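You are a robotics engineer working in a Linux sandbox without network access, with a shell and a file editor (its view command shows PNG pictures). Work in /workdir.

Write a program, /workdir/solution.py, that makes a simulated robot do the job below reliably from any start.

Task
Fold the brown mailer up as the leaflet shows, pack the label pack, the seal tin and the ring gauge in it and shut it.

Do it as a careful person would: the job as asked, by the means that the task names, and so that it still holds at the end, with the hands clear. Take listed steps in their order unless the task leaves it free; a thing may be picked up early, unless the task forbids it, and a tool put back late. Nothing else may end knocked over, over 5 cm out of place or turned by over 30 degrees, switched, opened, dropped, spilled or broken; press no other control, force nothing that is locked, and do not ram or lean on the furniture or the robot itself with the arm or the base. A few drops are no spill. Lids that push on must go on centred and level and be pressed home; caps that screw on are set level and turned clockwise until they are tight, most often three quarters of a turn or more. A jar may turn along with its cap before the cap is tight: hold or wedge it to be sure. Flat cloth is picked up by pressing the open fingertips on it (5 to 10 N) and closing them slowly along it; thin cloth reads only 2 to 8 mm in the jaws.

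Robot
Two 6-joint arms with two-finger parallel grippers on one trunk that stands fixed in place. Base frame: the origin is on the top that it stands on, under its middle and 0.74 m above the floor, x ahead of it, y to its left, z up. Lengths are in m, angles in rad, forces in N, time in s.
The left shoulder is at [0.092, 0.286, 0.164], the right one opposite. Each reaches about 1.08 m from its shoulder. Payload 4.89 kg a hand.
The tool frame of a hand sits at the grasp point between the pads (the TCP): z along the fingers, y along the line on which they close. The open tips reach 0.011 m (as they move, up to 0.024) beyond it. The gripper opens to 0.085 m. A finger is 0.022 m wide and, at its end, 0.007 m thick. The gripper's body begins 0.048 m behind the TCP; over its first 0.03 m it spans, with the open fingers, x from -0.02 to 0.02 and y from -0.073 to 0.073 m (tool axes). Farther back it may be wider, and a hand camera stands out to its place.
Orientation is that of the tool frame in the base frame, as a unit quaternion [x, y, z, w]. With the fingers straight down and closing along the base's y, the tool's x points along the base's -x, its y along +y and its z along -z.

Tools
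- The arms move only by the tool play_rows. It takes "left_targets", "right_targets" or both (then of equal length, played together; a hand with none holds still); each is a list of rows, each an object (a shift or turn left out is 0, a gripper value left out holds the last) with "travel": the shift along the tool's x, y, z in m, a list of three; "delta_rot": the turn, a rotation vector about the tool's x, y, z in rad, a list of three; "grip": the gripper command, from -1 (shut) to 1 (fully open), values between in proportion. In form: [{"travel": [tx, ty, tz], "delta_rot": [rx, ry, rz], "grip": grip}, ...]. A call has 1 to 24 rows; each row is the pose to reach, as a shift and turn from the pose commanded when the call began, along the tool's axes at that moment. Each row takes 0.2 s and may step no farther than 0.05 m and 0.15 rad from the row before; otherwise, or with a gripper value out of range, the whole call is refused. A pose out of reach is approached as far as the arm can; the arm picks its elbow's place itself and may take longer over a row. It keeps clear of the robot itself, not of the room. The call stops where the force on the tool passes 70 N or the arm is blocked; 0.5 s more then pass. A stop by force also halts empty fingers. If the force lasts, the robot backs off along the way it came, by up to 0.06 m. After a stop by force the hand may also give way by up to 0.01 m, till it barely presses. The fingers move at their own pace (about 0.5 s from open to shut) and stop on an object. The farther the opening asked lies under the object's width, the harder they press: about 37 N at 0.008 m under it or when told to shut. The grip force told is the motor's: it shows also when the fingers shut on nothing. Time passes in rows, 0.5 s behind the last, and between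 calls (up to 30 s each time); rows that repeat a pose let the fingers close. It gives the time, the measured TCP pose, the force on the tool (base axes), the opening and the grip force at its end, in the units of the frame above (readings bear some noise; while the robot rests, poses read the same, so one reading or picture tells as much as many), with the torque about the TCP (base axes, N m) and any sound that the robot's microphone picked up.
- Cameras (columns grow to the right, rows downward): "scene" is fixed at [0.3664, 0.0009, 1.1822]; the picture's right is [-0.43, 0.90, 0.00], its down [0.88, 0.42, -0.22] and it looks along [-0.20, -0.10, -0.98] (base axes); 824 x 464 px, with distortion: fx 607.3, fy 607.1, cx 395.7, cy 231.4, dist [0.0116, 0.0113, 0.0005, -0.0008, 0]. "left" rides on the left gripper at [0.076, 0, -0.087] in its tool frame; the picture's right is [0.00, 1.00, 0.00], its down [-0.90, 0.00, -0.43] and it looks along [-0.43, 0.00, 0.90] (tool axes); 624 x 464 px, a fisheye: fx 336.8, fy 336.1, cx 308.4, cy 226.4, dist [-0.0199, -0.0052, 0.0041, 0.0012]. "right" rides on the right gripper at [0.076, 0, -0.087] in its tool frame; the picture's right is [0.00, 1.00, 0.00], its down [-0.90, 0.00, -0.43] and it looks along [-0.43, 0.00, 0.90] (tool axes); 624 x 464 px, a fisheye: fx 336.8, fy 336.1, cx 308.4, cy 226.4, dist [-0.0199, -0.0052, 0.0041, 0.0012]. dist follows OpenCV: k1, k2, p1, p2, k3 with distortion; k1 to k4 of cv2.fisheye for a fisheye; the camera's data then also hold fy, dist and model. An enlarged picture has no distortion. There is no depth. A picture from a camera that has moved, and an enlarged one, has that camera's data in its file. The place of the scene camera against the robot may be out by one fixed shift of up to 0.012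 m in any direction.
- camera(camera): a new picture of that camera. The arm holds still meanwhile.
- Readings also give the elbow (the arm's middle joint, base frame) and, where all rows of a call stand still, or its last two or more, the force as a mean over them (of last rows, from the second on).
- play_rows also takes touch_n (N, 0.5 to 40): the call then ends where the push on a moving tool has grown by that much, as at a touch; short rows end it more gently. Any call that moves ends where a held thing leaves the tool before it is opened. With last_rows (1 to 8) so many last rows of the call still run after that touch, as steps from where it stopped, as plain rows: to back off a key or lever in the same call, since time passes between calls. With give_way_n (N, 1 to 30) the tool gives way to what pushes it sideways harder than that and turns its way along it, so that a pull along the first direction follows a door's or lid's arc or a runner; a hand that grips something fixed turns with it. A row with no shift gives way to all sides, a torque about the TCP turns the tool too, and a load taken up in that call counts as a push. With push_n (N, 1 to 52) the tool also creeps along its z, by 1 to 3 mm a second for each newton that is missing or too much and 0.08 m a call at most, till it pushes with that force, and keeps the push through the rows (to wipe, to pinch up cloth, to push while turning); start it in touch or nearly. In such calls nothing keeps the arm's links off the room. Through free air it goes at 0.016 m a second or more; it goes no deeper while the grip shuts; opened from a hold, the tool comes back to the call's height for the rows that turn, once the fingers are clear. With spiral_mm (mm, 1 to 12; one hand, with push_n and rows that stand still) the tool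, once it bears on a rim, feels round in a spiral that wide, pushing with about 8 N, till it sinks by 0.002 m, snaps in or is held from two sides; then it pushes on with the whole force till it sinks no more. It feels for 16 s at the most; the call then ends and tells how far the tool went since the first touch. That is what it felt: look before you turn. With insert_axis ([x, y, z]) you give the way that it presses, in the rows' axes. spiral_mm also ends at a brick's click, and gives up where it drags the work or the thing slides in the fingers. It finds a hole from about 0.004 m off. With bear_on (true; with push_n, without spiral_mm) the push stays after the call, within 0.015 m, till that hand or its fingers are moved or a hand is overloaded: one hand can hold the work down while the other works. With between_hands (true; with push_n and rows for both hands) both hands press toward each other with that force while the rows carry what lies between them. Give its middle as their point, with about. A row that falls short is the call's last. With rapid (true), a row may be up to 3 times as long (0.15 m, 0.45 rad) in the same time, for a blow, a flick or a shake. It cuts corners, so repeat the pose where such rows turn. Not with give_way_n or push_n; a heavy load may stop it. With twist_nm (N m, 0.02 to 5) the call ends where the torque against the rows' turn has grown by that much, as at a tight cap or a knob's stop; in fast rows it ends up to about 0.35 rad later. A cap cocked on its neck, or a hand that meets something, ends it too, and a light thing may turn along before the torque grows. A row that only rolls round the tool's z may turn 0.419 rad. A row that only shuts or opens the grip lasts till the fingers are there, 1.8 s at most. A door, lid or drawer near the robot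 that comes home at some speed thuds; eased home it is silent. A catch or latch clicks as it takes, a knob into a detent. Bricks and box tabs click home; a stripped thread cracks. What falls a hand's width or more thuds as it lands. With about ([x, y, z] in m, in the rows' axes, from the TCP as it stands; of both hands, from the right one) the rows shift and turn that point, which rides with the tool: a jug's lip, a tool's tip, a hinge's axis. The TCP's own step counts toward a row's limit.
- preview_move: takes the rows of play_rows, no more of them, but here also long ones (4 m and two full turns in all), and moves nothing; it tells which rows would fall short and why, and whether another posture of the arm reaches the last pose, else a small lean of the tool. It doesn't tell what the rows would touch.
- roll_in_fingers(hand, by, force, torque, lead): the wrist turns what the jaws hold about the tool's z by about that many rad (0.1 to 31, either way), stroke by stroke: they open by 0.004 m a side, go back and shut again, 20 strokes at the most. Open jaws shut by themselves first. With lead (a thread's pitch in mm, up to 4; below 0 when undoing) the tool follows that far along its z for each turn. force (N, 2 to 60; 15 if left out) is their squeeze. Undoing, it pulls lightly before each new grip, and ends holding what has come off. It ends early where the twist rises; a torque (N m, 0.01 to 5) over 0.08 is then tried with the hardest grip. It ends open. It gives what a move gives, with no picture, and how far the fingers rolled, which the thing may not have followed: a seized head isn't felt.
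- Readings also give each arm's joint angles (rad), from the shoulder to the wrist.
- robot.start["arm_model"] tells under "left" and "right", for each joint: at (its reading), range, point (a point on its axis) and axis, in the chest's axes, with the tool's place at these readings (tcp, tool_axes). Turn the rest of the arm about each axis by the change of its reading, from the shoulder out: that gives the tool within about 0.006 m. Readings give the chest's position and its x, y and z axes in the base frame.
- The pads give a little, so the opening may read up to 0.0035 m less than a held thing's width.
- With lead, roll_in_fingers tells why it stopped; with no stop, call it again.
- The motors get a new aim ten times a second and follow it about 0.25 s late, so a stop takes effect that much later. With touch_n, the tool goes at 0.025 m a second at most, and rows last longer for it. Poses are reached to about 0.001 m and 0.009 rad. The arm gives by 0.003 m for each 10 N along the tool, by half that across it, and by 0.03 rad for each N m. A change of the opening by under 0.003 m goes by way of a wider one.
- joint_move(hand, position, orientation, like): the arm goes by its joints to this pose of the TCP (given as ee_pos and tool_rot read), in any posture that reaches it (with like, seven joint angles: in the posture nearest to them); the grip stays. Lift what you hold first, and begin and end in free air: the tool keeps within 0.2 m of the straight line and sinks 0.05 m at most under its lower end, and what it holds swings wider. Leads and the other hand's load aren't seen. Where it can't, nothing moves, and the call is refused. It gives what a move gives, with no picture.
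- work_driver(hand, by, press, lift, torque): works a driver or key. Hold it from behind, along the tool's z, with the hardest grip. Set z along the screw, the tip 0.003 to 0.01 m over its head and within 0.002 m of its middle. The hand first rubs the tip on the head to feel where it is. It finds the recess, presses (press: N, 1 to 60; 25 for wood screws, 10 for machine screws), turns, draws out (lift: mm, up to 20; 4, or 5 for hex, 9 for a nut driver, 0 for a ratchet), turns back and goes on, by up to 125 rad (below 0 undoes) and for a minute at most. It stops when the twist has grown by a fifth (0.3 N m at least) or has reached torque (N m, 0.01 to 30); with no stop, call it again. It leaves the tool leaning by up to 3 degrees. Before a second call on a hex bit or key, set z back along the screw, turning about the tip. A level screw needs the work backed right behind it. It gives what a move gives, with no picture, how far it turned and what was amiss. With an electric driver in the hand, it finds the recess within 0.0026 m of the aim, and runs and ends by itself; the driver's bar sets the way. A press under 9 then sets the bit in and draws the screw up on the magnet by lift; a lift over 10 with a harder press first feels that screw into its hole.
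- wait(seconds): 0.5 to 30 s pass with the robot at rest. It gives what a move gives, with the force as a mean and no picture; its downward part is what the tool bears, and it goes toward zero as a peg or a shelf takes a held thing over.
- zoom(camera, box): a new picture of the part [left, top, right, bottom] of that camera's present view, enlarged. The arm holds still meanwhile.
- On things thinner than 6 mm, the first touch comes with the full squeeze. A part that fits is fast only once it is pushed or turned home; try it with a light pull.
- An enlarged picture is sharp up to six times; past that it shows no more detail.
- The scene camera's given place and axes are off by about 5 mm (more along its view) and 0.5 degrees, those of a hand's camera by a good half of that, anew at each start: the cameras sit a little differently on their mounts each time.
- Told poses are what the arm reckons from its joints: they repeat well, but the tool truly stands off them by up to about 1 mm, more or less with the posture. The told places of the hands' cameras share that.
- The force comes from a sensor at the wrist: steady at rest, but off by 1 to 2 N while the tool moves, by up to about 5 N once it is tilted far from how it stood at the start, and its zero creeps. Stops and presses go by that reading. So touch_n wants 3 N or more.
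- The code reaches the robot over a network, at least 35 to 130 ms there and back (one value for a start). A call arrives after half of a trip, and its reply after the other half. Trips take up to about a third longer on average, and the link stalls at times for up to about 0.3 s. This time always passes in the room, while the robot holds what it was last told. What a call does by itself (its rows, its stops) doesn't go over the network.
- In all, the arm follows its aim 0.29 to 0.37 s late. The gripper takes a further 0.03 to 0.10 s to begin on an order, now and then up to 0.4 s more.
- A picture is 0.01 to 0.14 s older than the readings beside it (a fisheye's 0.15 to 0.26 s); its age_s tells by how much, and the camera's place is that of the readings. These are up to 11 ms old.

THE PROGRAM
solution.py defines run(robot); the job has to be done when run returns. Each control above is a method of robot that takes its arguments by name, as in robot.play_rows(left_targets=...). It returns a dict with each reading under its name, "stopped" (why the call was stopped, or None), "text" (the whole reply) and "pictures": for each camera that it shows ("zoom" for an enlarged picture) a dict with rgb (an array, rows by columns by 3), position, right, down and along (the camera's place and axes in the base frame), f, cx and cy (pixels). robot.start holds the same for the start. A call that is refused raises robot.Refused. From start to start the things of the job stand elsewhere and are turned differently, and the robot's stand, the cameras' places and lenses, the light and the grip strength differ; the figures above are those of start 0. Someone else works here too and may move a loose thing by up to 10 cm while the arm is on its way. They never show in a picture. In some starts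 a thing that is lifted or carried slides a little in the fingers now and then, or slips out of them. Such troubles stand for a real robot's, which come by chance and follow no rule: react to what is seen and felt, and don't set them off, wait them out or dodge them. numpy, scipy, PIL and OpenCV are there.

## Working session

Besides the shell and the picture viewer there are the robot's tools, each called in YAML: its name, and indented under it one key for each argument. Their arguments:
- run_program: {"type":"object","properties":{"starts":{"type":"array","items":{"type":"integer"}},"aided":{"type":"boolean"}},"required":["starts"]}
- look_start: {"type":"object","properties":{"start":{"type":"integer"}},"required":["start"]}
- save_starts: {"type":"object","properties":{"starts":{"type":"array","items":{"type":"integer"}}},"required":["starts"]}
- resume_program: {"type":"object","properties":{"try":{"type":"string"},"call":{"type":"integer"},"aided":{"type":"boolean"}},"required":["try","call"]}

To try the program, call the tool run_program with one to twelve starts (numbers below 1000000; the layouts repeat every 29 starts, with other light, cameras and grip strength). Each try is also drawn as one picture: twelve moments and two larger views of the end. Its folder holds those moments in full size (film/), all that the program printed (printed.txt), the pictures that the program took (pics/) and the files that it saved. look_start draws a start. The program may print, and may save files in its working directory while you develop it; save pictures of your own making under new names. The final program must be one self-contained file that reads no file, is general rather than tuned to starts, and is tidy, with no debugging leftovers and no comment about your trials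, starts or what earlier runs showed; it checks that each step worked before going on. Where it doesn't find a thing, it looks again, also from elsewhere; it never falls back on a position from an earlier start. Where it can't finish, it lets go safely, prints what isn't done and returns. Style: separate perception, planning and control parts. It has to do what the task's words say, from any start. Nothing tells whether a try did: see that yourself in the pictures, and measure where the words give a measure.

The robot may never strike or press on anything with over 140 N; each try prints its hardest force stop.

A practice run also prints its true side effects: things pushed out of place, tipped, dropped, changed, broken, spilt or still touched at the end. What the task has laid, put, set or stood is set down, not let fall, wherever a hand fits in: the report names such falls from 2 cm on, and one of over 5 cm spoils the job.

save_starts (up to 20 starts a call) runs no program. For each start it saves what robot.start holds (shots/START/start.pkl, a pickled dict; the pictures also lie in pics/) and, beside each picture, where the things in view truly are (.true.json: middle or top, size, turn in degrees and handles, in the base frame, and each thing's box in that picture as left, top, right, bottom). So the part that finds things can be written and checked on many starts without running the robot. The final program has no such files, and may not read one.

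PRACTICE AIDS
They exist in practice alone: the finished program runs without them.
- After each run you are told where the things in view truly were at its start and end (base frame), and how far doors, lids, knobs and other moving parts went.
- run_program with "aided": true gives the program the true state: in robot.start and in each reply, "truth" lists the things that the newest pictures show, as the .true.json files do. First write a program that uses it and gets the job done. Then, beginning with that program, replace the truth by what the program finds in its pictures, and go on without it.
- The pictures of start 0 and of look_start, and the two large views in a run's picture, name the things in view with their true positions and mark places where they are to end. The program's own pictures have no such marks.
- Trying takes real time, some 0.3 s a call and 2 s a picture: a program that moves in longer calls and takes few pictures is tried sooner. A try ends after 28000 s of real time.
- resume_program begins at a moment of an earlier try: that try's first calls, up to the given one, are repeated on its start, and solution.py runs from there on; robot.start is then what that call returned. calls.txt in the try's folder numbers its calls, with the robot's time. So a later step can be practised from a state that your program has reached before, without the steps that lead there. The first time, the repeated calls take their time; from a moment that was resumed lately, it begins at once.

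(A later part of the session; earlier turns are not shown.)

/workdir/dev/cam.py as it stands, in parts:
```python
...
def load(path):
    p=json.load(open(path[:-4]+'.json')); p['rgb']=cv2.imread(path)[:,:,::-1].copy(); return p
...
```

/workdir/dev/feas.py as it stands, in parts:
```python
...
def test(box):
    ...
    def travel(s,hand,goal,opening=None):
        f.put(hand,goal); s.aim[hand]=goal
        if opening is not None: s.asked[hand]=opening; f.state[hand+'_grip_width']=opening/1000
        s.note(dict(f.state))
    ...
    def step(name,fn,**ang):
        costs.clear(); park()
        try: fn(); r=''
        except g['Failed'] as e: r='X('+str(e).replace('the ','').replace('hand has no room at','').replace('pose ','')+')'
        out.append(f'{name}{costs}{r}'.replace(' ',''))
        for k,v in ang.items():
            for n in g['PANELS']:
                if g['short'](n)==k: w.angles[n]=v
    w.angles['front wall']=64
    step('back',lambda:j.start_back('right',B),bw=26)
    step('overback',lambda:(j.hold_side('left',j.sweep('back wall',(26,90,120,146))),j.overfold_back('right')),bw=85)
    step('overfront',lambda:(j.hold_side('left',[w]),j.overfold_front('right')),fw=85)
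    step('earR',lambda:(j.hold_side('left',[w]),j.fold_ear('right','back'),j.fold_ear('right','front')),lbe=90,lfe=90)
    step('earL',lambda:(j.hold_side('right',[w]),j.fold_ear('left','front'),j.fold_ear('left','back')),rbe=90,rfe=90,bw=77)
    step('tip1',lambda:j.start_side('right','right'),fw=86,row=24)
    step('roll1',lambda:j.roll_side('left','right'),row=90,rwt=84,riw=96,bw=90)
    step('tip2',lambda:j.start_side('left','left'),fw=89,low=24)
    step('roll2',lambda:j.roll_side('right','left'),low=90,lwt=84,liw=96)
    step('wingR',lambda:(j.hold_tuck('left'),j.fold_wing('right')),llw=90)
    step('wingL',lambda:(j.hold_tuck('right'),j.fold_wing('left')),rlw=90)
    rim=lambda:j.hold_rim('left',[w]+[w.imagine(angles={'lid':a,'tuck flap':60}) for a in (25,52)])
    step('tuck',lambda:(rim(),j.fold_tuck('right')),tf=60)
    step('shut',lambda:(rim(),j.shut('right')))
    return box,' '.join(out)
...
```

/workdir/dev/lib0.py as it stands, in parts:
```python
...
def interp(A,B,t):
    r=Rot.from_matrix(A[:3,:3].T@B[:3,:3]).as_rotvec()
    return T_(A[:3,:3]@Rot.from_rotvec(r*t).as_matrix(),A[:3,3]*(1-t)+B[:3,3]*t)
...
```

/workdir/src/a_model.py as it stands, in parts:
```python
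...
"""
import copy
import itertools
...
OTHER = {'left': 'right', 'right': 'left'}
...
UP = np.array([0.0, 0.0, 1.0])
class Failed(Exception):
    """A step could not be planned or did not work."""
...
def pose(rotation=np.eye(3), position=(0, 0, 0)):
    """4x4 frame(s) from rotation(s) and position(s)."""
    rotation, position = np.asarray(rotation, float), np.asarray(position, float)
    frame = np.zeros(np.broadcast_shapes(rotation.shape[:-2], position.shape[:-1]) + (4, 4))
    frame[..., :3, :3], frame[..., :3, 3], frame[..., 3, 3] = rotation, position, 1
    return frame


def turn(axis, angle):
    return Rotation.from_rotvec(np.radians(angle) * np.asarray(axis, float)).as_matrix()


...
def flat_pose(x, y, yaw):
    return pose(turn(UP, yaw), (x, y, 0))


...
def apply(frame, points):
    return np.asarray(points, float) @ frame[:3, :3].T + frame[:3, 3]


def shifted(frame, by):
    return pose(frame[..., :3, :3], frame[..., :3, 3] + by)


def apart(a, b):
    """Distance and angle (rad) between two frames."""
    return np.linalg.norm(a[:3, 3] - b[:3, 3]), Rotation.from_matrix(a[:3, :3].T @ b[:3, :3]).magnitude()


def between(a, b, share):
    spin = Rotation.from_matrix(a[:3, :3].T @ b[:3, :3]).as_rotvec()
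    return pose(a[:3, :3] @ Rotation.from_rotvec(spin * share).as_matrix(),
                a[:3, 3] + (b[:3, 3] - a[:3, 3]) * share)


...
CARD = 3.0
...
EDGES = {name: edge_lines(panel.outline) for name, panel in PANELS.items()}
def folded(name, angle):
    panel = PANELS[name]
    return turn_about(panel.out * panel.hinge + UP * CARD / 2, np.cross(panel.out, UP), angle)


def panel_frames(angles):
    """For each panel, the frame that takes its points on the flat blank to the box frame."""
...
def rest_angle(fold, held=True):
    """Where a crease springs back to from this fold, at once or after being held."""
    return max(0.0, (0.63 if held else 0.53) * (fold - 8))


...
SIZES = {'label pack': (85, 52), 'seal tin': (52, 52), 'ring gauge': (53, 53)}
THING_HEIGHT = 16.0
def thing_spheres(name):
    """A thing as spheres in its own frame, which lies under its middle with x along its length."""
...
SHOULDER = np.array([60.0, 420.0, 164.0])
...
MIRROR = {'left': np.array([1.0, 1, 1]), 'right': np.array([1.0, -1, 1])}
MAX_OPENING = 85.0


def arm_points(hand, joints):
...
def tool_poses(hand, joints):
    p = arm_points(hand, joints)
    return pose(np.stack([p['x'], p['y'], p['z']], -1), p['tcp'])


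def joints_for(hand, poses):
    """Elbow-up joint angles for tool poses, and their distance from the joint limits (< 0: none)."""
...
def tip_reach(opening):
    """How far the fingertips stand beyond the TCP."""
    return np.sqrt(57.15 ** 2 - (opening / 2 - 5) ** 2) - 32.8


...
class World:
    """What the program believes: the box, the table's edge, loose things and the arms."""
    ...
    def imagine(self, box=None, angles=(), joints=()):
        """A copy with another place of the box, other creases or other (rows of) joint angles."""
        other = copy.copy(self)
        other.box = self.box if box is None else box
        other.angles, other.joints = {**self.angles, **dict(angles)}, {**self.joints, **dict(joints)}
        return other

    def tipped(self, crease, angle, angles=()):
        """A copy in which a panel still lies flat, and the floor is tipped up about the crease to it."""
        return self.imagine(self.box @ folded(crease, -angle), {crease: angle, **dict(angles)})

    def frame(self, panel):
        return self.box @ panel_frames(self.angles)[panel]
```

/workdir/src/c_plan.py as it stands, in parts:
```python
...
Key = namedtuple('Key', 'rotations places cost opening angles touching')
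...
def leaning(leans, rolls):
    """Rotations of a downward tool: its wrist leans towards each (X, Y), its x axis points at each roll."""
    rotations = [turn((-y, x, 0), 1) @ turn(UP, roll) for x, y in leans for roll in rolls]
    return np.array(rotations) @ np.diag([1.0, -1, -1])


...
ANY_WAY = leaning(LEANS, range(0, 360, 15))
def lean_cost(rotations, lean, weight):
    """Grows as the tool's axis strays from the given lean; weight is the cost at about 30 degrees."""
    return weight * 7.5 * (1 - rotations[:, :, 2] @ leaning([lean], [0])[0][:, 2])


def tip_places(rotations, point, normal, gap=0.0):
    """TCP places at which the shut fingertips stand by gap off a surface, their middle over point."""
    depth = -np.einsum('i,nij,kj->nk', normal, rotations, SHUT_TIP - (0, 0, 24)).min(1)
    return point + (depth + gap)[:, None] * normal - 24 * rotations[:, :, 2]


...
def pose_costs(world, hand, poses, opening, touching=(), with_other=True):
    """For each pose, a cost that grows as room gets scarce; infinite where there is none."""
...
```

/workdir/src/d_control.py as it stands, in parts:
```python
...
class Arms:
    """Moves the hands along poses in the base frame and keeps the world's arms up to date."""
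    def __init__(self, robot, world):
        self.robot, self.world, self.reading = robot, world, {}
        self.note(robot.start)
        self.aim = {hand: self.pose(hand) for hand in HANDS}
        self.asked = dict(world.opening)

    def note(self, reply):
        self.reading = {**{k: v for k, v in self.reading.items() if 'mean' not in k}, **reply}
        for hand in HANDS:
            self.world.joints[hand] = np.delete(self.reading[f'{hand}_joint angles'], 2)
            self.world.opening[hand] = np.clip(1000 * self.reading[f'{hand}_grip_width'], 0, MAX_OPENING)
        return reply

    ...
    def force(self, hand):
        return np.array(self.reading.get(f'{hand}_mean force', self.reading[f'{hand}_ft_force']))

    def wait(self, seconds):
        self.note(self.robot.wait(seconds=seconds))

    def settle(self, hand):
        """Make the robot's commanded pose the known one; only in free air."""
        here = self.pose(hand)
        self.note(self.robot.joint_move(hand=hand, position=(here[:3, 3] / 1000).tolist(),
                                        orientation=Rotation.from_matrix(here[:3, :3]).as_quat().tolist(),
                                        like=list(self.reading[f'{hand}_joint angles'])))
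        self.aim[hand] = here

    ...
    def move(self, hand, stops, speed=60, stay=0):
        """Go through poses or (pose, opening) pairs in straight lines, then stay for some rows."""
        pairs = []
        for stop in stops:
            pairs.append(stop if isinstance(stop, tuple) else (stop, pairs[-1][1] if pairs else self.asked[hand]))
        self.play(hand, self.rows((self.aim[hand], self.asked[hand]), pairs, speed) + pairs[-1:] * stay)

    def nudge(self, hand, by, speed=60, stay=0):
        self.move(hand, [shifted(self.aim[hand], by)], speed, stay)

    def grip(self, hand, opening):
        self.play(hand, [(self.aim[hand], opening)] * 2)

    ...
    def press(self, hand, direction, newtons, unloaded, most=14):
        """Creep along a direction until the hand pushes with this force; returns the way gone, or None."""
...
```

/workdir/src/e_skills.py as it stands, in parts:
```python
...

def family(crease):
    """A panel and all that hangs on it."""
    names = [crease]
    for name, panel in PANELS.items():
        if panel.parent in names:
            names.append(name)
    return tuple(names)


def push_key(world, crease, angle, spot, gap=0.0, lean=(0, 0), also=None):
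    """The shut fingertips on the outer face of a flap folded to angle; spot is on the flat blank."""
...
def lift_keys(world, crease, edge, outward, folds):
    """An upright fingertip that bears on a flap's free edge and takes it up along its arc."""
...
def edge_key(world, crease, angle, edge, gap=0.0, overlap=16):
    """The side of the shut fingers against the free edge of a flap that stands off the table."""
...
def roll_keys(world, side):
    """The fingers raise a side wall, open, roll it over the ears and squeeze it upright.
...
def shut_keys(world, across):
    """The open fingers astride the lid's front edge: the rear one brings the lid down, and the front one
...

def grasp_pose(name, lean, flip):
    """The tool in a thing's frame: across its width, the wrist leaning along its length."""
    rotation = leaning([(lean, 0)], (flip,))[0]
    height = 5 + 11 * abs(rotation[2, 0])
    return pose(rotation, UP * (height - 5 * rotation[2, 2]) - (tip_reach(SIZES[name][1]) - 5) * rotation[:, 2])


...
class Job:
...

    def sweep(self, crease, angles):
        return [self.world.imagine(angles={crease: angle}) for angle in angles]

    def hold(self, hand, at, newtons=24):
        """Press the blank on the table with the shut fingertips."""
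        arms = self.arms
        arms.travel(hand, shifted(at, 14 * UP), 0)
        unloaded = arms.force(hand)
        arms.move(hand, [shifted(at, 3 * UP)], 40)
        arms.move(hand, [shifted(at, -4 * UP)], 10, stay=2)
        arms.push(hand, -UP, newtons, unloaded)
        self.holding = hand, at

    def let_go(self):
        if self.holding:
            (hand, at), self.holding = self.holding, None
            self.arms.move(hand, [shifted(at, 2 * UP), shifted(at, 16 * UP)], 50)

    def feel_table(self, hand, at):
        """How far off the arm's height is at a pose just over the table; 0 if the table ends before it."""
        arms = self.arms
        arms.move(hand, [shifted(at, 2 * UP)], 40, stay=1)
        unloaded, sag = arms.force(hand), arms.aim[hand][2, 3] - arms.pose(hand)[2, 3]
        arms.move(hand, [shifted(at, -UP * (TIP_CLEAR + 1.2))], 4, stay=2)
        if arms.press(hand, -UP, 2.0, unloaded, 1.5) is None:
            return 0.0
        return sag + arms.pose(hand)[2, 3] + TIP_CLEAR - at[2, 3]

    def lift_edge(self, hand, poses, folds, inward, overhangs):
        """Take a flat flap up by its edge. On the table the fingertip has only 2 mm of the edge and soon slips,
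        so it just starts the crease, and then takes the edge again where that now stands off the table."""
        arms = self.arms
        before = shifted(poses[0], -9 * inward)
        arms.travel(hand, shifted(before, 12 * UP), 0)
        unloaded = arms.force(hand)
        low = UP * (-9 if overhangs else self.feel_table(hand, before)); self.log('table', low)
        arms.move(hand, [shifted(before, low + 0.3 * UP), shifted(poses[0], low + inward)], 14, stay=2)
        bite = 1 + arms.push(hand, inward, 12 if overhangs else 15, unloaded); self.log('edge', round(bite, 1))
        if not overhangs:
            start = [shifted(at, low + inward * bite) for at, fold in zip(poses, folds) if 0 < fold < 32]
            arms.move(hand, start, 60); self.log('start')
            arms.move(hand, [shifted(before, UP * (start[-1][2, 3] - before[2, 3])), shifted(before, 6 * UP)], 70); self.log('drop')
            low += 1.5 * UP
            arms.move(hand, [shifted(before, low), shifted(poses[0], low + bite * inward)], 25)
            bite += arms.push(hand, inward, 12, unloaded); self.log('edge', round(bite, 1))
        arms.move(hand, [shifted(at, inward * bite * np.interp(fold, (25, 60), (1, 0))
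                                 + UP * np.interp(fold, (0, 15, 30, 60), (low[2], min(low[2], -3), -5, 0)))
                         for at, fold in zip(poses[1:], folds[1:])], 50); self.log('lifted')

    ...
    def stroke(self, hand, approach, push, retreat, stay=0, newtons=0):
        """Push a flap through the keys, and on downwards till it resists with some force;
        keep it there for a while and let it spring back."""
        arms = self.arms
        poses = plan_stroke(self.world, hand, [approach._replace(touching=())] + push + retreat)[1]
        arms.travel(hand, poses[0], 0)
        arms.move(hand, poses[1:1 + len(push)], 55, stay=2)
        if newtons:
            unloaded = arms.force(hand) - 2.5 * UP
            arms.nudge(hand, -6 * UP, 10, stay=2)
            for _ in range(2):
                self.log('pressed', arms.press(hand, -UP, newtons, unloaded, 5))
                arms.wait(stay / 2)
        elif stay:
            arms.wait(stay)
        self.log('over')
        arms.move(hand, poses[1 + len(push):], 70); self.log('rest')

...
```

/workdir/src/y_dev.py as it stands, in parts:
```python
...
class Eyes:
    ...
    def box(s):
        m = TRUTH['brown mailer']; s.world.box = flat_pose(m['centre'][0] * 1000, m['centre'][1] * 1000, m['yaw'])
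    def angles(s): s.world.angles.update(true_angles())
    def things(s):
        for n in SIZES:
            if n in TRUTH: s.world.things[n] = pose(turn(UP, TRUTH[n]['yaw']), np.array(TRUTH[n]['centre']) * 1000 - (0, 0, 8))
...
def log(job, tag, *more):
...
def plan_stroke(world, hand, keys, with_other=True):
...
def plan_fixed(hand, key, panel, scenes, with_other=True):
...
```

```bash
cd /workdir
python3 - <<'E'
s=open('src/e_skills.py').read()
keys=s[s.index("def family("):s.index("def grasp_pose(")]
open('src/c2_keys.py','w').write('''

# ---- strokes ----

TIP_CLEAR = 0.3  # a fingertip that catches a flat edge stays this far above the table


'''+keys+'''# ---- holding, carrying, looking ----

def plan_hold(hand, spot, lean, scenes, with_other=False):
    """The shut fingertips on a part of the blank that lies flat."""
    flat = [name for name, frame in panel_frames(scenes[0].angles).items() if frame[2, 2] > 0.99]
    places = tip_places(ANY_WAY, np.array([*spot, CARD]), UP)
    cost = lean_cost(ANY_WAY, lean, 3) + 30 * np.clip(0.8 + ANY_WAY[:, 2, 2], 0, None)
    return plan_fixed(hand, Key(ANY_WAY, places, cost, 0, {}, (*flat, 'table')), 'floor', scenes, with_other)[1][0]


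def plan_rim_hold(hand, scenes):
    """The shut fingertips on the top of a side wall, just outside the lid's way."""
    sign = scenes[0].sign(hand)
    rotations = leaning([(sign * x, y) for x in (5, 10, 15) for y in range(-20, 21, 10)], (0, 180))
    places = (sign * 99.0, -5, 70.5) - 24 * rotations[:, :, 2]
    key = Key(rotations, places, lean_cost(rotations, (sign * 12, 0), 2), 0, {},
              family(f'{scenes[0].side(hand)} outer wall'))
    return plan_fixed(hand, key, 'floor', scenes, False)[1][0]


def plan_pinch(hand, panel, scenes, spots, with_other=True):
    """The fingers either side of the front wall or the tuck flap, from its free edge: a pose for each scene."""
    sign, frame = scenes[-1].sign(hand), panel_frames(scenes[0].angles)[panel]
    depth, crease = (-88, 'front wall') if panel == 'front wall' else (262, 'back wall')
    upright = leaning([(x, 0) for x in range(-40, 41, 10)], (0, 180))
    rotations = np.tile(frame[:3, :3] @ folded(crease, -90)[:3, :3] @ upright, (len(spots), 1, 1))
    tips = np.repeat(apply(frame, [(sign * x, depth, CARD / 2) for x in spots]), len(upright), 0)
    cost = np.tile(lean_cost(upright, (0, 0), 1), len(spots))
    key = Key(rotations, tips - 24 * rotations[:, :, 2], cost, 20, {}, (panel,))
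    return plan_fixed(hand, key, panel, scenes, with_other)[1]


Carry = namedtuple('Carry', 'cost hand pick place grasp')


def grasp_pose(name, lean, flip):
    """The tool in a thing's frame: across its width, the wrist leaning along its length."""
    rotation = leaning([(lean, 0)], (flip,))[0]
    height = 5 + 11 * abs(rotation[2, 0])
    return pose(rotation, UP * (height - 5 * rotation[2, 2]) - (tip_reach(SIZES[name][1]) - 5) * rotation[:, 2])


def above(at, rise):
    """A pose over another, drawn back a little along the tool."""
    return shifted(at, rise * UP - 0.3 * rise * at[..., :3, 2])


def pick_opening(world, name):
    return SIZES[name][1] + 12 if world.is_packed(name) else MAX_OPENING - 3


def plan_carry(world, hand, name, targets):
    """The cheapest grasp that suits both where a thing lies and one of the targets (frames for it)."""
    length, width = SIZES[name]
    lying = world.things[name] @ pose([turn(UP, yaw) for yaw in range(0, 360, 15 if length == width else 180)])
    beneath = [other for other, at in world.things.items() if apart(at, world.things[name])[0] < 45]
    best = Carry(np.inf, hand, None, None, None)
    for lean, flip in itertools.product(range(0, 41, 5), (0, 180)):
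        grasp = grasp_pose(name, lean, flip)
        picks, places = lying @ grasp, targets @ grasp
        cost = sum(pose_costs(world, hand, shifted(picks, rise * UP), pick_opening(world, name),
                              ('table', 'floor', *beneath)) for rise in (0, 45))
        if np.isfinite(cost).any():
            more = sum(pose_costs(world, hand, above(places, rise), width + 12, ('table', 'floor', *SIZES))
                       for rise in (0, 25, 55))
            swing = ((joints_for(hand, picks)[0][:, None] - joints_for(hand, places)[0]) ** 2).sum(-1)
            total = cost[:, None] + more + 0.2 * swing + lean / 20
            i, j = np.unravel_index(total.argmin(), total.shape)
            if total[i, j] < best.cost:
                best = Carry(total[i, j], hand, picks[i], places[j], grasp)
    return best


def swung_aside(hand):
    """Poses in which an idle arm points in various directions, high over the table."""
    return tool_poses(hand, np.radians([(pan, 8, 78, 86, 90, 0) for pan in (0, -25, -50, -75, -100, 20)]))


def plan_view(world, hand, target, heading, height, distance, roll=None):
    """A pose whose camera looks at a point from about this heading (base frame), angle of height and distance.
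    The point lies above the fingers in the picture; roll 0 has the picture upright."""
    views, costs = [], []
    for turned, raised, rolled in itertools.product(range(-30, 31, 10), range(-10, 21, 5), range(-180, 180, 15)):
        level = turn(UP, heading + turned) @ np.array([[0.0, 0, -1], [1, 0, 0], [0, -1, 0]])
        axes = level @ turn((1, 0, 0), -(height + raised)) @ turn(UP, rolled)
        views.append(pose(axes @ turn((1, 0, 0), -12), target - distance * axes[:, 2]))
        off = 0 if roll is None else (rolled - roll + 180) % 360 - 180
        costs.append((turned / 15) ** 2 + (raised / 8) ** 2 + (off / 40) ** 2)
    poses = np.array(views) @ np.linalg.inv(CAMERA_MOUNT)
    swing = ((joints_for(hand, poses)[0] - world.joints[hand]) ** 2).sum(1)
    costs = np.array(costs) + 0.1 * swing + 8 * (1 + poses[:, 2, 2])
    best = np.argsort(costs)[:900]
    costs = costs[best] + 3 * pose_costs(world, hand, poses[best], MAX_OPENING)
    if not np.isfinite(costs).any():
        raise Failed(f'the {hand} camera has no room')
    return poses[best[costs.argmin()]]


# ---- where to work ----

def flat_distance(boxes, points):
    """How far points on the table are from the flat blank, at the nearest of several places of it."""
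    local = np.array([apply(np.linalg.inv(box), points)[:, :2] for box in boxes])
    return np.min([(local @ normals.T - offsets).max(-1) for normals, offsets in EDGES.values()], (0, 1))


def way_through(places):
    return [between(a, b, share) for a, b in zip(places, places[1:]) for share in np.linspace(0, 1, 12)]


def in_the_way(world, places):
    """The things that the flat blank would meet if it slid through these places."""
    return [name for name in world.things if flat_distance(
        way_through(places), apply(world.things[name], thing_spheres(name)[:, :3])).min() < 22]


def plan_places(world):
    """Where to raise the lid, clear of the mast, and where to do the rest: midway between the arms and
    as far ahead as the table allows, since there the wrists have the most room."""
    x, options = min(world.table_edge - 36, 385), []
    for y in range(-40, 41, 20):
        for aside in (0, -60, 60, -90, 90, -120, 120, -150, 150):
            first, second = flat_pose(x, y + aside, 90), flat_pose(x, y, 90)
            if flat_distance([first], np.zeros((1, 3)))[0] > 58:
                moved = in_the_way(world, [world.box, first, second])
                cost = (40 * len(moved) + abs(y) * (400 - x) / 100 + 25 * bool(aside) + 0.15 * abs(y + aside)
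                        + 0.02 * apart(world.box, first)[0])
                options.append((cost, first, second))
    if not options:
        raise Failed('the table has no room for the mailer')
    return min(options, key=lambda option: option[0])[1:]


def free_spots(world, name, places):
    """Frames for a thing on the table, near it but clear of the blank's way, the arms and the other things."""
    here = world.things[name][:3, 3]
    spots = np.array([(x, y, 0.0) for x in np.arange(100, world.table_edge - 60, 20)[:18]
                      for y in range(-460, 461, 20)])
    free = flat_distance(way_through(places), spots) > SIZES[name][0] / 2 + 35
    for hand in HANDS:
        free &= np.linalg.norm((spots - SHOULDER * MIRROR[hand])[:, :2], axis=1) > 225
    for other, at in world.things.items():
        free &= (other == name) | (np.linalg.norm(spots - at[:3, 3], axis=1) > 105)
    spots = spots[free][np.argsort(np.linalg.norm(spots[free] - here, axis=1))[:4]]
    if not len(spots):
        raise Failed(f'there is no free place for the {name}')
    return np.array([pose(turn(UP, yaw), spot) for spot in spots for yaw in range(0, 360, 30)])
''')
def sub(f,a,b):
    s=open(f).read(); assert s.count(a)==1,(f,a,s.count(a)); open(f,'w').write(s.replace(a,b))
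sub('src/a_model.py','''MAX_OPENING = 85.0
''','''MAX_OPENING = 85.0
CAMERA_MOUNT = pose(turn((0, 1, 0), -25.5) @ turn(UP, 90), (76, 0, -87))  # axes: right, down, along
''')
sub('src/a_model.py','''    def frame(self, panel):''','''    def sweep(self, crease, angles):
        return [self.imagine(angles={crease: angle}) for angle in angles]

    def passing(self, hand, poses):
        """A copy in which an arm fills all the room that it takes on its way through some poses."""
        return self.imagine(joints={hand: joints_for(hand, np.array(poses))[0]})

    def along(self, direction):
        """A direction of the box frame in the base frame."""
        return self.box[:3, :3] @ np.asarray(direction, float)

    def sign(self, hand):
        """+1 for the arm on the box's right, -1 for the other."""
        return 1 if self.box[1, 0] * MIRROR[hand][1] > 0 else -1

    def side(self, hand):
        return 'right' if self.sign(hand) > 0 else 'left'

    def is_packed(self, name):
        return name in self.things and all(abs(apply(np.linalg.inv(self.box), self.things[name][:3, 3]))
                                           < (85, 55, 55))

    def frame(self, panel):''')
sub('src/d_control.py','''        self.robot, self.world, self.reading = robot, world, {}
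''','''        self.robot, self.world, self.reading, self.clicks = robot, world, {}, 0
''')
sub('src/d_control.py','''        for hand in HANDS:
            self.world.joints[hand] = np.delete''','''        self.clicks += reply.get('text', '').count('click')
        for hand in HANDS:
            self.world.joints[hand] = np.delete''')
E
cat > src/e_job.py <<'E'

# ======================================================================================
# The job
# ======================================================================================

OVERFOLD = 146  # from here a crease springs back to about a right angle


class Job:
    def __init__(self, robot):
        self.world = World()
        self.arms = Arms(robot, self.world)
        self.eyes = Eyes(robot, self.arms, self.world)
        self.holding = None   # the hand that presses the mailer on the table, its pose and what it presses on
        self.pinching = set()
        self.posts = {}       # for each hand, where it last stood to watch the mailer, and the mailer's place then
        self.place = None
        self.done = []

    # ---- looking ----

    def view(self, hand, *viewpoint):
        self.arms.travel(hand, plan_view(self.world, hand, *viewpoint))
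        return self.eyes.shoot(hand)

    def withdraw(self, hand):
        """Take a hand out of the way, to where its camera sees the mailer from the front and the side."""
        world, arms = self.world, self.arms
        if hand not in self.posts or apart(self.posts[hand][1], world.box)[0] > 40:
            self.posts[hand] = plan_view(world, hand, apply(world.box, (0, 25, 60)), 58 * MIRROR[hand][1], 47, 390, 0), world.box
        if max(apart(arms.aim[hand], self.posts[hand][0])) > 0.05:
            arms.travel(hand, self.posts[hand][0])

    def free_hands(self):
        return [hand for hand in HANDS if hand not in self.pinching and not (self.holding and self.holding[0] == hand)]

    def look(self, *creases):
        """Measure where the mailer is and how far these creases are folded."""
        hands = sorted(self.free_hands(), key=lambda hand: -self.arms.aim[hand][2, 3])
        for hand in hands:
            self.withdraw(hand)
        self.eyes.track([self.eyes.shoot(hand) for hand in hands], creases)

    def survey(self):
        """Find the table's edge, the mailer and the things, and learn how the cameras sit."""
        world, eyes = self.world, self.eyes
        for hand in HANDS:
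            self.arms.settle(hand)
        views = [self.view(hand, (190, 330, 0) * MIRROR[hand], 15 * MIRROR[hand][1], 68, 500, 0) for hand in HANDS]
        eyes.find_table_edge(views)
        eyes.find_mailer(views)
        middle, close = apply(world.box, (0, 50, 0)), []
        for hand in HANDS:
            for heading, height, distance, roll in ((20, 62, 440, 0), (45, 68, 430, 130)):
                close.append(self.view(hand, middle, heading * MIRROR[hand][1], height, distance, roll * MIRROR[hand][1]))
            self.withdraw(hand)
            close.append(eyes.shoot(hand))
        eyes.calibrate(close)
        eyes.find_things(views + close, list(SIZES))
        for name in SIZES:
            if name not in world.things:
                self.search(name)

    def search(self, name, near=None):
        """Look for a thing: where it was last, then all over the table."""
        world = self.world
        world.things.pop(name, None)
        spots = [(x, y * sign, 0) for x, y in ((170, 520), (60, 200), (260, 250)) for sign in (1, -1)]
        for spot in ([] if near is None else [near * (1, 1, 0)]) + spots:
            hand = 'left' if spot[1] > 0 else 'right'
            self.withdraw(OTHER[hand])
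            try:
                view = self.view(hand, np.array(spot, float), -20 * MIRROR[hand][1], 62, 340, 0)
            except Failed:
                continue
            self.eyes.find_things([view], [name])
            if name in world.things:
                return
        raise Failed(f'the {name} is nowhere to be seen')

    # ---- skills ----

    def press_on(self, hand, at, newtons):
        arms = self.arms
        arms.travel(hand, shifted(at, 14 * UP), 0)
        unloaded = arms.force(hand)
        arms.move(hand, [shifted(at, 3 * UP)], 40)
        arms.move(hand, [shifted(at, -4 * UP)], 10, stay=2)
        arms.push(hand, -UP, newtons, unloaded)

    def hold(self, hand, at, part, newtons=28):
        """Press the mailer on the table with the shut fingertips."""
        self.press_on(hand, at, newtons)
        self.holding = hand, at, part

    def let_go(self):
        if self.holding:
            (hand, at, _), self.holding = self.holding, None
            self.arms.move(hand, [shifted(at, 2 * UP), shifted(at, 16 * UP)], 50)

    def holds(self, hand, part):
        """Whether this hand holds this part already; any other hold is given up."""
        if self.holding and self.holding[::2] != (hand, part):
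            other = self.holding[0]
            self.let_go()
            if other != hand:
                self.withdraw(other)
        return bool(self.holding)

    def hold_side(self, hand, scenes, with_other=False):
        if not self.holds(hand, 'side'):
            sign = self.world.sign(hand)
            self.hold(hand, plan_hold(hand, (182 * sign, 8), (10 * sign, -20), scenes, with_other), 'side')

    def hold_rim(self, hand):
        if not self.holds(hand, 'rim'):
            closing = [self.world.imagine(angles={'lid': lid, 'tuck flap': 60}) for lid in (25, 52)]
            self.hold(hand, plan_rim_hold(hand, [self.world] + closing), 'rim', 26)

    def pinch(self, hand, at, opening=36):
        arms = self.arms
        arms.travel(hand, shifted(at, -52 * at[:3, 2]), opening)
        self.pinching.add(hand)
        arms.move(hand, [at], 80)
        arms.grip(hand, 0)
        self.check_pinch(hand)

    def check_pinch(self, hand):
        if not 1.2 < self.world.opening[hand] < 6:
            raise Failed(f'the {hand} hand does not have the card')

    def unpinch(self, hand):
        self.pinching.discard(hand)
        self.arms.grip(hand, 30)
        self.arms.nudge(hand, -52 * self.arms.aim[hand][:3, 2], 120)

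    def back_off(self):
        """After a mishap: open pinches and draw low hands back; a hand that holds the mailer down stays."""
        arms = self.arms
        for hand in self.free_hands() + list(self.pinching):
            with contextlib.suppress(Failed):
                if hand in self.pinching:
                    self.unpinch(hand)
                elif arms.aim[hand][2, 3] < 200:
                    arms.move(hand, [shifted(arms.aim[hand], 15 * UP - 30 * arms.aim[hand][:3, 2])], 50)

    def feel_table(self, hand, at):
        """How far off the arm's height is at a pose just over the table; 0 if the table ends before it."""
        arms = self.arms
        arms.move(hand, [shifted(at, 2 * UP)], 40, stay=1)
        unloaded, sag = arms.force(hand), arms.aim[hand][2, 3] - arms.pose(hand)[2, 3]
        arms.move(hand, [shifted(at, -UP * (TIP_CLEAR + 1.2))], 4, stay=2)
        if arms.press(hand, -UP, 2.0, unloaded, 1.5) is None:
            return 0.0
        return sag + arms.pose(hand)[2, 3] + TIP_CLEAR - at[2, 3]

    def lift_edge(self, hand, poses, folds, inward, overhangs):
        """Take a flat flap up by its edge. On the table the fingertip has only 2 mm of the edge and soon slips,
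        so it just starts the crease, and then takes the edge again where that now stands off the table."""
        arms = self.arms
        before = shifted(poses[0], -9 * inward)
        arms.travel(hand, shifted(before, 14 * UP), 0)
        unloaded = arms.force(hand)
        low = UP * (-9 if overhangs else self.feel_table(hand, before)); self.log('table', low[2])
        arms.move(hand, [shifted(before, low + 0.3 * UP), shifted(poses[0], low + inward)], 14, stay=2)
        bite = 1 + arms.push(hand, inward, 12 if overhangs else 15, unloaded); self.log('edge', round(bite, 1))
        if not overhangs:
            start = [shifted(at, low + inward * bite) for at, fold in zip(poses, folds) if 0 < fold < 32]
            arms.move(hand, start, 60); self.log('start')
            arms.move(hand, [shifted(before, UP * (start[-1][2, 3] - before[2, 3])), shifted(before, 6 * UP)], 70); self.log('drop')
            low += 1.5 * UP
            arms.move(hand, [shifted(before, low), shifted(poses[0], low + bite * inward)], 25)
            bite += arms.push(hand, inward, 12, unloaded); self.log('edge', round(bite, 1))
        arms.move(hand, [shifted(at, inward * bite * np.interp(fold, (25, 60), (1, 0))
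                                 + UP * np.interp(fold, (0, 15, 30, 60), (low[2], min(low[2], -3), -5, 0)))
                         for at, fold in zip(poses[1:], folds[1:])], 50); self.log('lifted')

    def stroke(self, hand, approach, push, retreat, stay, newtons=0):
        """Push a flap through the keys, and on downwards till it resists with some force;
        keep it there for a while, so that the crease sets, and let it spring back."""
        arms = self.arms
        poses = plan_stroke(self.world, hand, [approach._replace(touching=())] + push + retreat)[1]
        arms.travel(hand, poses[0], 0)
        arms.move(hand, poses[1:1 + len(push)], 55, stay=2)
        if newtons:
            unloaded = arms.force(hand) - 2.5 * UP
            arms.nudge(hand, -6 * UP, 10, stay=2)
            for _ in range(2):
                arms.press(hand, -UP, newtons, unloaded, 5)
                arms.wait(stay / 2)
        else:
            arms.wait(stay)
        self.log('over')
        arms.move(hand, poses[1 + len(push):], 70)

    def overfold(self, hand, crease, spot, top, stay):
        world, start, rest = self.world, self.world.angles[crease], rest_angle(top)

        def key(angle, gap=0.0):
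            return push_key(world, crease, angle, spot, gap)
        self.stroke(hand, key(start, 14), [key(a) for a in np.linspace(start, top, int((top - start) / 12) + 2)],
                    [key(a) for a in np.linspace(top, rest, 5)[1:]] + [key(rest - 5, 12)], stay)
        world.angles[crease] = rest

    # ---- folding ----

    def start_front(self, worker, top=135):
        world, arms, holder, crease = self.world, self.arms, OTHER[worker], 'front wall'
        sign = world.sign(worker)
        if not self.holds(holder, 'floor'):
            self.hold(holder, plan_hold(holder, (0, 25), (-15 * sign, 25), world.sweep(crease, (0, top))), 'floor')
        self.look()
        if np.linalg.norm(apply(np.linalg.inv(world.box) @ self.holding[1], (0, 0, 24)) - (0, 25, 0)) > 20:
            self.let_go()
            raise Failed('the mailer has been moved')
        spot, folds = (30 * sign, -106), (0, 8, 18, 28, 38, 48, 60)
        lift = lift_keys(world, crease, (spot[0], -123), (0, -1), folds)
        push = [push_key(world, crease, a, spot) for a in np.linspace(72, top, 6)]
        back = [push_key(world, crease, a, spot, gap) for a, gap in ((110, 0), (90, 0), (72, 0), (62, 12))]
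        poses = plan_stroke(world, worker, lift + push + back)[1]
        overhangs = min(apply(world.box, (spot[0] + x, -123, 0))[0] for x in (-13, 13)) > world.table_edge + 8
        self.lift_edge(worker, poses[:len(lift)], folds, world.along((0, 1, 0)), overhangs)
        arms.move(worker, poses[len(lift):], 55)
        world.angles[crease] = rest_angle(top, held=False)
        self.let_go()

    def start_back(self, worker, goal, tilt=66):
        """Slide the mailer to a place and start the back crease: one hand keeps the back wall flat
        while the other tips the floor up."""
        world, arms, holder = self.world, self.arms, OTHER[worker]
        front, rest, sign = world.angles['front wall'], rest_angle(tilt), world.sign(worker)
        scenes = [world.imagine(goal @ folded('back wall', -a), {'back wall': a, 'front wall': front - 0.3 * a})
                  for a in np.linspace(0, tilt, 7)]
        first, *poses = plan_pinch(worker, 'front wall', [world] + scenes, (60, 45), False)
        self.let_go()
        self.pinch(worker, first)
        arms.move(worker, [shifted(poses[0], 0.5 * UP)], 70)
        self.check_pinch(worker)
        world.box = goal; self.log('slid')
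        self.hold(holder, plan_hold(holder, (-55 * sign, 104), (-20 * sign, 10), [world.passing(worker, poses)], True), 'back')
        arms.move(worker, poses[1:], 60)
        arms.wait(4); self.log('tipped')
        arms.move(worker, poses[-2:2:-1], 60)
        self.let_go()
        arms.nudge(holder, world.along((-130 * sign, 0, 100)), 120)
        arms.move(worker, poses[2::-1], 60); self.log('down')
        world.angles['back wall'] = rest - 3
        beside = world.passing(worker, [poses[0], shifted(poses[0], -48 * poses[0][:3, 2])])
        self.hold_side(holder, beside.sweep('back wall', (rest, 90, 120, OVERFOLD)), True)
        self.unpinch(worker)

    def overfold_back(self, worker):
        world, crease = self.world, 'back wall'
        start, sign = world.angles[crease], world.sign(worker)
        self.hold_side(OTHER[worker], world.sweep(crease, (start, 90, 120, OVERFOLD)))

        def at_edge(angle, gap=0.0, overlap=16):
            return edge_key(world, crease, angle, (99 * sign, 223), gap, overlap)

        def on_face(angle, x, y, gap=0.0):
            return push_key(world, crease, angle, (x * sign, y), gap)
        self.stroke(worker, at_edge(start, 18, 32),
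                    [at_edge(a, 0, overlap) for a, overlap in zip(np.linspace(start, 92, 6), (26, 20, 16, 16, 16, 16))]
                    + [on_face(104, 85, 195), on_face(116, 60, 145), on_face(127, 40, 112), on_face(137, 40, 113)],
                    [on_face(135, 40, 110), on_face(115, 50, 125), on_face(100, 60, 150), on_face(84, 70, 180, 14)],
                    10, 10)
        world.angles[crease] = rest_angle(OVERFOLD)

    def overfold_front(self, worker):
        world, crease = self.world, 'front wall'
        start, spot = world.angles[crease], (20 * world.sign(worker), -110)
        self.hold_side(OTHER[worker], world.sweep(crease, (start, OVERFOLD)))
        self.stroke(worker, push_key(world, crease, start - 4, spot, 12),
                    [push_key(world, crease, a, spot) for a in np.linspace(start, 137, 8)],
                    [push_key(world, crease, a, spot, gap)
                     for a, gap in ((135, 0), (118, 0), (100, 0), (82, 0), (78, 12))], 10, 10)
        world.angles[crease] = rest_angle(OVERFOLD)

    def slide(self, hand):
        """Slide the mailer by its front wall to the place of work."""
        world = self.world
        self.holds(hand, None)
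        poses = plan_pinch(hand, 'front wall', [world, world.imagine(self.place)], (30, 45))
        self.pinch(hand, poses[0])
        self.arms.move(hand, [shifted(poses[1], 0.5 * UP)], 70, stay=1)
        world.box = self.place
        self.unpinch(hand)

    def fold_ear(self, worker, end):
        world = self.world
        self.hold_side(OTHER[worker], [world])
        self.overfold(worker, f'{world.side(worker)} {end} ear',
                      (130 * world.sign(worker), 69 if end == 'back' else -69), 154, 6)

    def start_side(self, hand, tilt=56):
        """Start the crease of the far side wall by tipping the box sideways on it."""
        world, arms = self.world, self.arms
        self.holds(hand, None)
        crease, tilts = f'{world.side(OTHER[hand])} outer wall', np.linspace(0, tilt, 6)
        upright = world.imagine(self.place, {'front wall': 89})
        first, *poses = plan_pinch(hand, 'front wall', [world] + [upright.tipped(crease, a) for a in tilts],
                                   (-45, -30, 30, 45))
        poses = [shifted(at, UP * a / 18) for at, a in zip(poses, tilts)]
        self.pinch(hand, first)
        arms.move(hand, poses, 60)
        world.box = self.place
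        arms.wait(4); self.log('tipped')
        arms.move(hand, poses[-2::-1], 60)
        world.angles.update({'front wall': 86, crease: rest_angle(tilt) - 4})
        self.unpinch(hand)

    def roll_side(self, worker):
        """Roll a side wall over its ears till the tabs click, while the other hand keeps the back wall upright."""
        world, arms, holder = self.world, self.arms, OTHER[worker]
        upright = world.imagine(angles={'back wall': 91})
        keys = roll_keys(upright, world.side(worker))
        poses = plan_stroke(upright, worker, keys, with_other=False)[1]
        held, found = plan_pinch(holder, 'tuck flap', [upright.passing(worker, poses), world], (0, 20, 40))
        self.pinch(holder, found, 76)
        arms.move(holder, [between(found, held, 0.5), held], 40, stay=1)
        world.angles.update(upright.angles); self.log('upright')
        arms.travel(worker, poses[0], keys[0].opening)
        clicks, stops = arms.clicks, [(at, key.opening) for at, key in zip(poses, keys)]
        arms.move(worker, stops[1:-4], 45); self.log('rolling')
        arms.move(worker, stops[-4:], 40, stay=1); self.log('rolled')
        self.pinching.add(worker)
        arms.grip(worker, 0); self.log('pinch', world.opening[worker])
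        if world.opening[worker] > 14:
            raise Failed('the side wall sticks')
        arms.nudge(worker, -3 * UP, 8, stay=2)
        world.angles.update(keys[-1].angles)
        self.unpinch(worker)
        if arms.clicks < clicks + 2:
            rotation = arms.aim[worker][:3, :3]
            top = tip_places(rotation[None], apply(world.box, (90 * world.sign(worker), -10, 71)), UP)[0]
            self.press_on(worker, pose(rotation, top), 18); self.log('top')
            arms.nudge(worker, 25 * UP)
        self.unpinch(holder)

    def fold_wing(self, worker):
        world, holder = self.world, OTHER[worker]
        self.pinch(holder, plan_pinch(holder, 'tuck flap', [world], (30, 45))[0], 60)
        self.overfold(worker, f'{world.side(worker)} lid wing', (126 * world.sign(worker), 186), 152, 8)
        self.unpinch(holder)

    def fold_tuck(self, hand):
        """Crease the tuck flap only so far that it will still press on the front wall and keep the lid shut."""
        world, arms = self.world, self.arms
        self.hold_rim(OTHER[hand])
        folds = np.linspace(world.angles['tuck flap'], 104, 9)
        poses = plan_pinch(hand, 'tuck flap', world.sweep('tuck flap', folds), (0, 20, 40))
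        self.pinch(hand, poses[0], 50)
        arms.move(hand, poses[1:], 60)
        arms.wait(8); self.log('tucked')
        arms.move(hand, [at for at, fold in zip(poses, folds) if fold > 60][::-1], 60)
        world.angles['tuck flap'] = 60
        self.unpinch(hand)

    def shut(self, hand):
        world, arms = self.world, self.arms
        self.hold_rim(OTHER[hand])
        keys = shut_keys(world, -15 * world.sign(hand))
        poses = plan_stroke(world, hand, keys)[1]
        arms.travel(hand, shifted(poses[0], -35 * poses[0][:3, 2]), MAX_OPENING)
        stops = [(at, key.opening) for at, key in zip(poses, keys)]
        arms.move(hand, stops[:11], 35, stay=1); self.log('swung')
        arms.move(hand, stops[11:14], 30); self.log('entered')
        arms.move(hand, stops[14:], 30, stay=1); self.log('home')
        arms.wait(15)
        world.angles.update({'lid': 90, 'tuck flap': 90})
        arms.nudge(hand, 40 * UP, 40)
        self.let_go()

    # ---- carrying ----

    def choose_carry(self, name, targets):
        """The best hand and grasp; the other arm is swung aside if it has to be."""
        world = self.world
        for hand in HANDS:
            self.withdraw(hand)
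        options = [(plan_carry(world, hand, name, targets), None) for hand in HANDS]
        if min(carry.cost for carry, _ in options) > 8:
            options += [(plan_carry(world.passing(OTHER[hand], [at]), hand, name, targets), at)
                        for hand in HANDS for at in swung_aside(OTHER[hand])]
        carry, aside = min(options, key=lambda option: option[0].cost + 2 * (option[1] is not None))
        if np.isinf(carry.cost):
            raise Failed(f'no hand can carry the {name}')
        if aside is not None:
            self.arms.travel(OTHER[carry.hand], aside)
        return carry

    def approach(self, name, targets):
        """Bring a hand over a thing, and make sure from there that it still lies where it did."""
        world, arms = self.world, self.arms
        carry = self.choose_carry(name, targets)
        for _ in range(4):
            lay = world.things[name]
            arms.travel(carry.hand, shifted(carry.pick, 45 * UP), pick_opening(world, name))
            if not self.eyes.locate(self.eyes.shoot(carry.hand), name):
                self.search(name, lay[:3, 3])
                carry = self.choose_carry(name, targets)
            elif apart(lay, world.things[name])[0] < 10 and apart(lay, world.things[name])[1] < 0.15:
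                return carry._replace(pick=world.things[name] @ np.linalg.inv(lay) @ carry.pick)
            else:
                carry = plan_carry(world, carry.hand, name, targets)
                if carry.cost > 12:
                    carry = self.choose_carry(name, targets)
        raise Failed(f'the {name} does not stay where it is seen')

    def set_down(self, hand, name, at):
        world, arms = self.world, self.arms
        arms.travel(hand, above(at, 55))
        arms.move(hand, [above(at, 25), shifted(at, 9 * UP)], 50, stay=2)
        unloaded = arms.force(hand)
        arms.move(hand, [shifted(at, UP)], 12, stay=2)
        self.log('felt', arms.press(hand, -UP, 2.5, unloaded, 20))
        del world.loads[hand]
        arms.grip(hand, SIZES[name][1] + 12)
        arms.move(hand, [shifted(at, 15 * UP), above(at, 55)], 70)

    def carry(self, name, targets):
        """Take a thing to one of the targets, and see where it has come to lie."""
        world, arms = self.world, self.arms
        if name not in world.things:
            self.search(name)
        _, hand, pick, place, grasp = self.approach(name, targets)
        arms.move(hand, [shifted(pick, 45 * UP), pick], 60, stay=1)
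        arms.grip(hand, 0); self.log('grip', hand, world.opening[hand])
        if abs(world.opening[hand] - SIZES[name][1]) > 4:
            arms.grip(hand, pick_opening(world, name))
            raise Failed(f'the fingers missed the {name}')
        rise, spheres = 60 if world.is_packed(name) else 30, thing_spheres(name)
        world.loads[hand] = np.column_stack([apply(np.linalg.inv(grasp), spheres[:, :3]), spheres[:, 3]])
        del world.things[name]
        try:
            arms.move(hand, [above(pick, rise)], 80)
            self.set_down(hand, name, place)
        except Slipped as trouble:
            print(trouble)
            del world.loads[hand]
            return self.search(name, arms.pose(hand)[:3, 3])
        except Failed:
            if hand in world.loads:
                self.set_down(hand, name, pick)
            raise
        world.things[name] = place @ np.linalg.inv(grasp)
        if not self.eyes.locate(self.eyes.shoot(hand), name):
            self.search(name, place[:3, 3])

    # ---- the whole ----

    def achieve(self, what, is_done, step, hands, creases=()):
        """Try a step, with each of the hands in turn, till a look shows that it has worked."""
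        for hand in (hands * 4)[:4]:
            if is_done():
                break
            try:
                step(hand)
            except Failed as trouble:
                print(f'{what}: {trouble}')
                self.back_off()
            self.look(*creases)
        if not is_done():
            raise Failed(f'{what} did not work')

    def fold(self, crease, least, step, hands, also=()):
        self.achieve(f'folding the {crease}', lambda: self.world.angles[crease] > least, step, hands, (crease, *also))

    def clear_way(self, places):
        for name in in_the_way(self.world, places):
            self.achieve(f'moving the {name} aside',
                         lambda: name in self.world.things and name not in in_the_way(self.world, places),
                         lambda _: self.carry(name, free_spots(self.world, name, places)), HANDS)

    def centre(self, hands):
        self.achieve('sliding the mailer', lambda: apart(self.world.box, self.place)[0] < 20
                     and apart(self.world.box, self.place)[1] < 0.08, self.slide, hands)

    def raise_walls(self):
        world = self.world
        first, self.place = plan_places(world); print('  places', first[:2, 3], self.place[:2, 3])
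        self.clear_way([world.box, first, self.place])
        hands = HANDS if world.box[1, 3] < 0 else HANDS[::-1]
        self.fold('front wall', 45, self.start_front, hands)
        hands = HANDS if first[1, 3] < 0 else HANDS[::-1]
        self.fold('back wall', 14, lambda hand: self.start_back(hand, first), hands, ['front wall'])
        hands = (OTHER[self.holding[0]], self.holding[0]) if self.holding else hands
        self.fold('back wall', 74, self.overfold_back, hands)
        self.fold('front wall', 76, self.overfold_front, hands)
        self.centre(hands)
        for hand in hands:
            for end in ('back', 'front'):
                self.fold(f'{world.side(hand)} {end} ear', 80, lambda _: self.fold_ear(hand, end), (hand,),
                          [f'{end} wall'])
        self.let_go()
        self.look('front wall', 'back wall')
        for hand in hands:
            outer, top, inner = family(f'{world.side(hand)} outer wall')
            self.fold(outer, 14, self.start_side, (OTHER[hand],), ['front wall', 'back wall'])
            self.achieve(f'locking the {outer}', lambda: world.angles[outer] > 85
                         and world.angles[top] + world.angles[inner] > 165, self.roll_side, (hand,),
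                         [outer, top, inner, 'back wall', 'lid'])

    def pack(self, name, layer):
        """The things go into one pile in the middle, where neither the wings nor the tuck flap come."""
        world = self.world

        def is_done():
            return world.is_packed(name) and all(abs(
                apply(np.linalg.inv(world.box), world.things[name][:3, 3])[:2] - (0, 3)) < (16, 8 + 8 * bool(layer)))

        def step(_):
            self.carry(name, world.box @ pose([turn(UP, 90), turn(UP, 270)], (0, 3, CARD + layer * THING_HEIGHT)))
        self.achieve(f'packing the {name}', is_done, step, HANDS)

    def close(self):
        world = self.world
        for hand in HANDS:
            self.fold(f'{world.side(hand)} lid wing', 83, self.fold_wing, (hand,), ['lid'])
        self.fold('tuck flap', 48, self.fold_tuck, HANDS[::-1], ['lid'])
        self.fold('lid', 85, self.shut, (OTHER[self.holding[0]],) if self.holding else HANDS, ['tuck flap'])
E
cat > src/z_run.py <<'E'


def run(robot):
    job = Job(robot)
    steps = [('find the mailer and the things', job.survey), ('fold the mailer up', job.raise_walls)]
    steps += [(f'pack the {name}', lambda name=name, layer=layer: job.pack(name, layer))
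              for layer, name in enumerate(SIZES)]
    steps += [('shut the mailer', job.close)]
    while steps:
        try:
            steps[0][1]()
        except (Failed, robot.Refused) as trouble:
            print(f'Giving up: {trouble}. Not done: ' + '; '.join(what for what, _ in steps))
            job.back_off()
            with contextlib.suppress(Failed):
                job.let_go()
            return
        steps.pop(0)
    print('The mailer is folded, packed and shut.')
E
sed -i 's/^import copy$/import contextlib\nimport copy/' src/a_model.py; mv src/e_skills.py bak/e_skills_old.py; cp src/y_dev.py bak/y_dev_old.py
python3 - <<'E'
import pickle,numpy as np
from scipy.spatial.transform import Rotation as R
for s in (0,6):
    d=pickle.load(open(f'/workdir/shots/{s}/start.pkl','rb'))
    for h in('left','right'):
        p=d['pictures'][h]; M=R.from_quat(d[h+'_tool_rot']).as_matrix()
        print(np.round(M.T@(np.array(p['position'])-d[h+'_ee_pos'])*1000,1),np.round(M.T@np.array([p['right'],p['down'],p['along']]).T,3).tolist(),{k:v for k,v in p.items() if k not in('rgb','position','right','down','along')})
print(repr(d.get('text'))[:300], list(d))
E
```

```text
[ 76.4   0.4 -87.1] [[-0.001, -0.902, -0.431], [1.0, -0.0, -0.001], [0.0, -0.431, 0.902]] {'f': 336.8, 'cx': 308.4, 'cy': 226.4, 'fy': 336.1, 'dist': array([-0.0199, -0.0052,  0.0041,  0.0012]), 'model': 'fisheye', 'age_s': 0.242}
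[ 76.9   0.  -87. ] [[-0.0, -0.903, -0.43], [1.0, -0.0, -0.0], [-0.0, -0.43, 0.903]] {'f': 336.8, 'cx': 308.4, 'cy': 226.4, 'fy': 336.1, 'dist': array([-0.0199, -0.0052,  0.0041,  0.0012]), 'model': 'fisheye', 'age_s': 0.189}
[ 76.    0.  -87.1] [[0.002, -0.902, -0.431], [1.0, 0.003, -0.001], [0.002, -0.431, 0.902]] {'f': 336.8, 'cx': 308.4, 'cy': 226.4, 'fy': 336.1, 'dist': array([-0.0199, -0.0052,  0.0041,  0.0012]), 'model': 'fisheye', 'age_s': 0.207}
[ 76.4   0.8 -86.7] [[0.002, -0.902, -0.431], [1.0, 0.003, 0.0], [0.001, -0.431, 0.902]] {'f': 336.8, 'cx': 308.4, 'cy': 226.4, 'fy': 336.1, 'dist': array([-0.0199, -0.0052,  0.0041,  0.0012]), 'model': 'fisheye', 'age_s': 0.24}
'time: 0.0\nleft_ee_pos: [0.5858, 0.3181, 0.2699]\nleft_tool_rot: [0.0, 1.0, 0.0, 0.0]\nleft_ft_force: [0.0, 0.0, 0.0]\nleft_torque: [0.0, 0.0, 0.0]\nleft_grip_width: 0.0853\nleft_finger_force: 0.1\nleft_joint angles: [-0.063, 0.08, 0.0, 1.686, 1.766, 1.571, -0.061]\nleft_elbow: [0.0939, 0.415, 0.58 ['stopped', 'text', 'time', 'left_ee_pos', 'left_tool_rot', 'left_ft_force', 'left_torque', 'left_grip_width', 'left_finger_force', 'left_joint angles', 'left_elbow', 'right_ee_pos', 'right_tool_rot', 'right_ft_force', 'right_torque', 'right_grip_width', 'right_finger_force', 'right_joint angles', 'right_elbow', 'chest position', 'chest axes', 'pictures', 'arm_model']
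```

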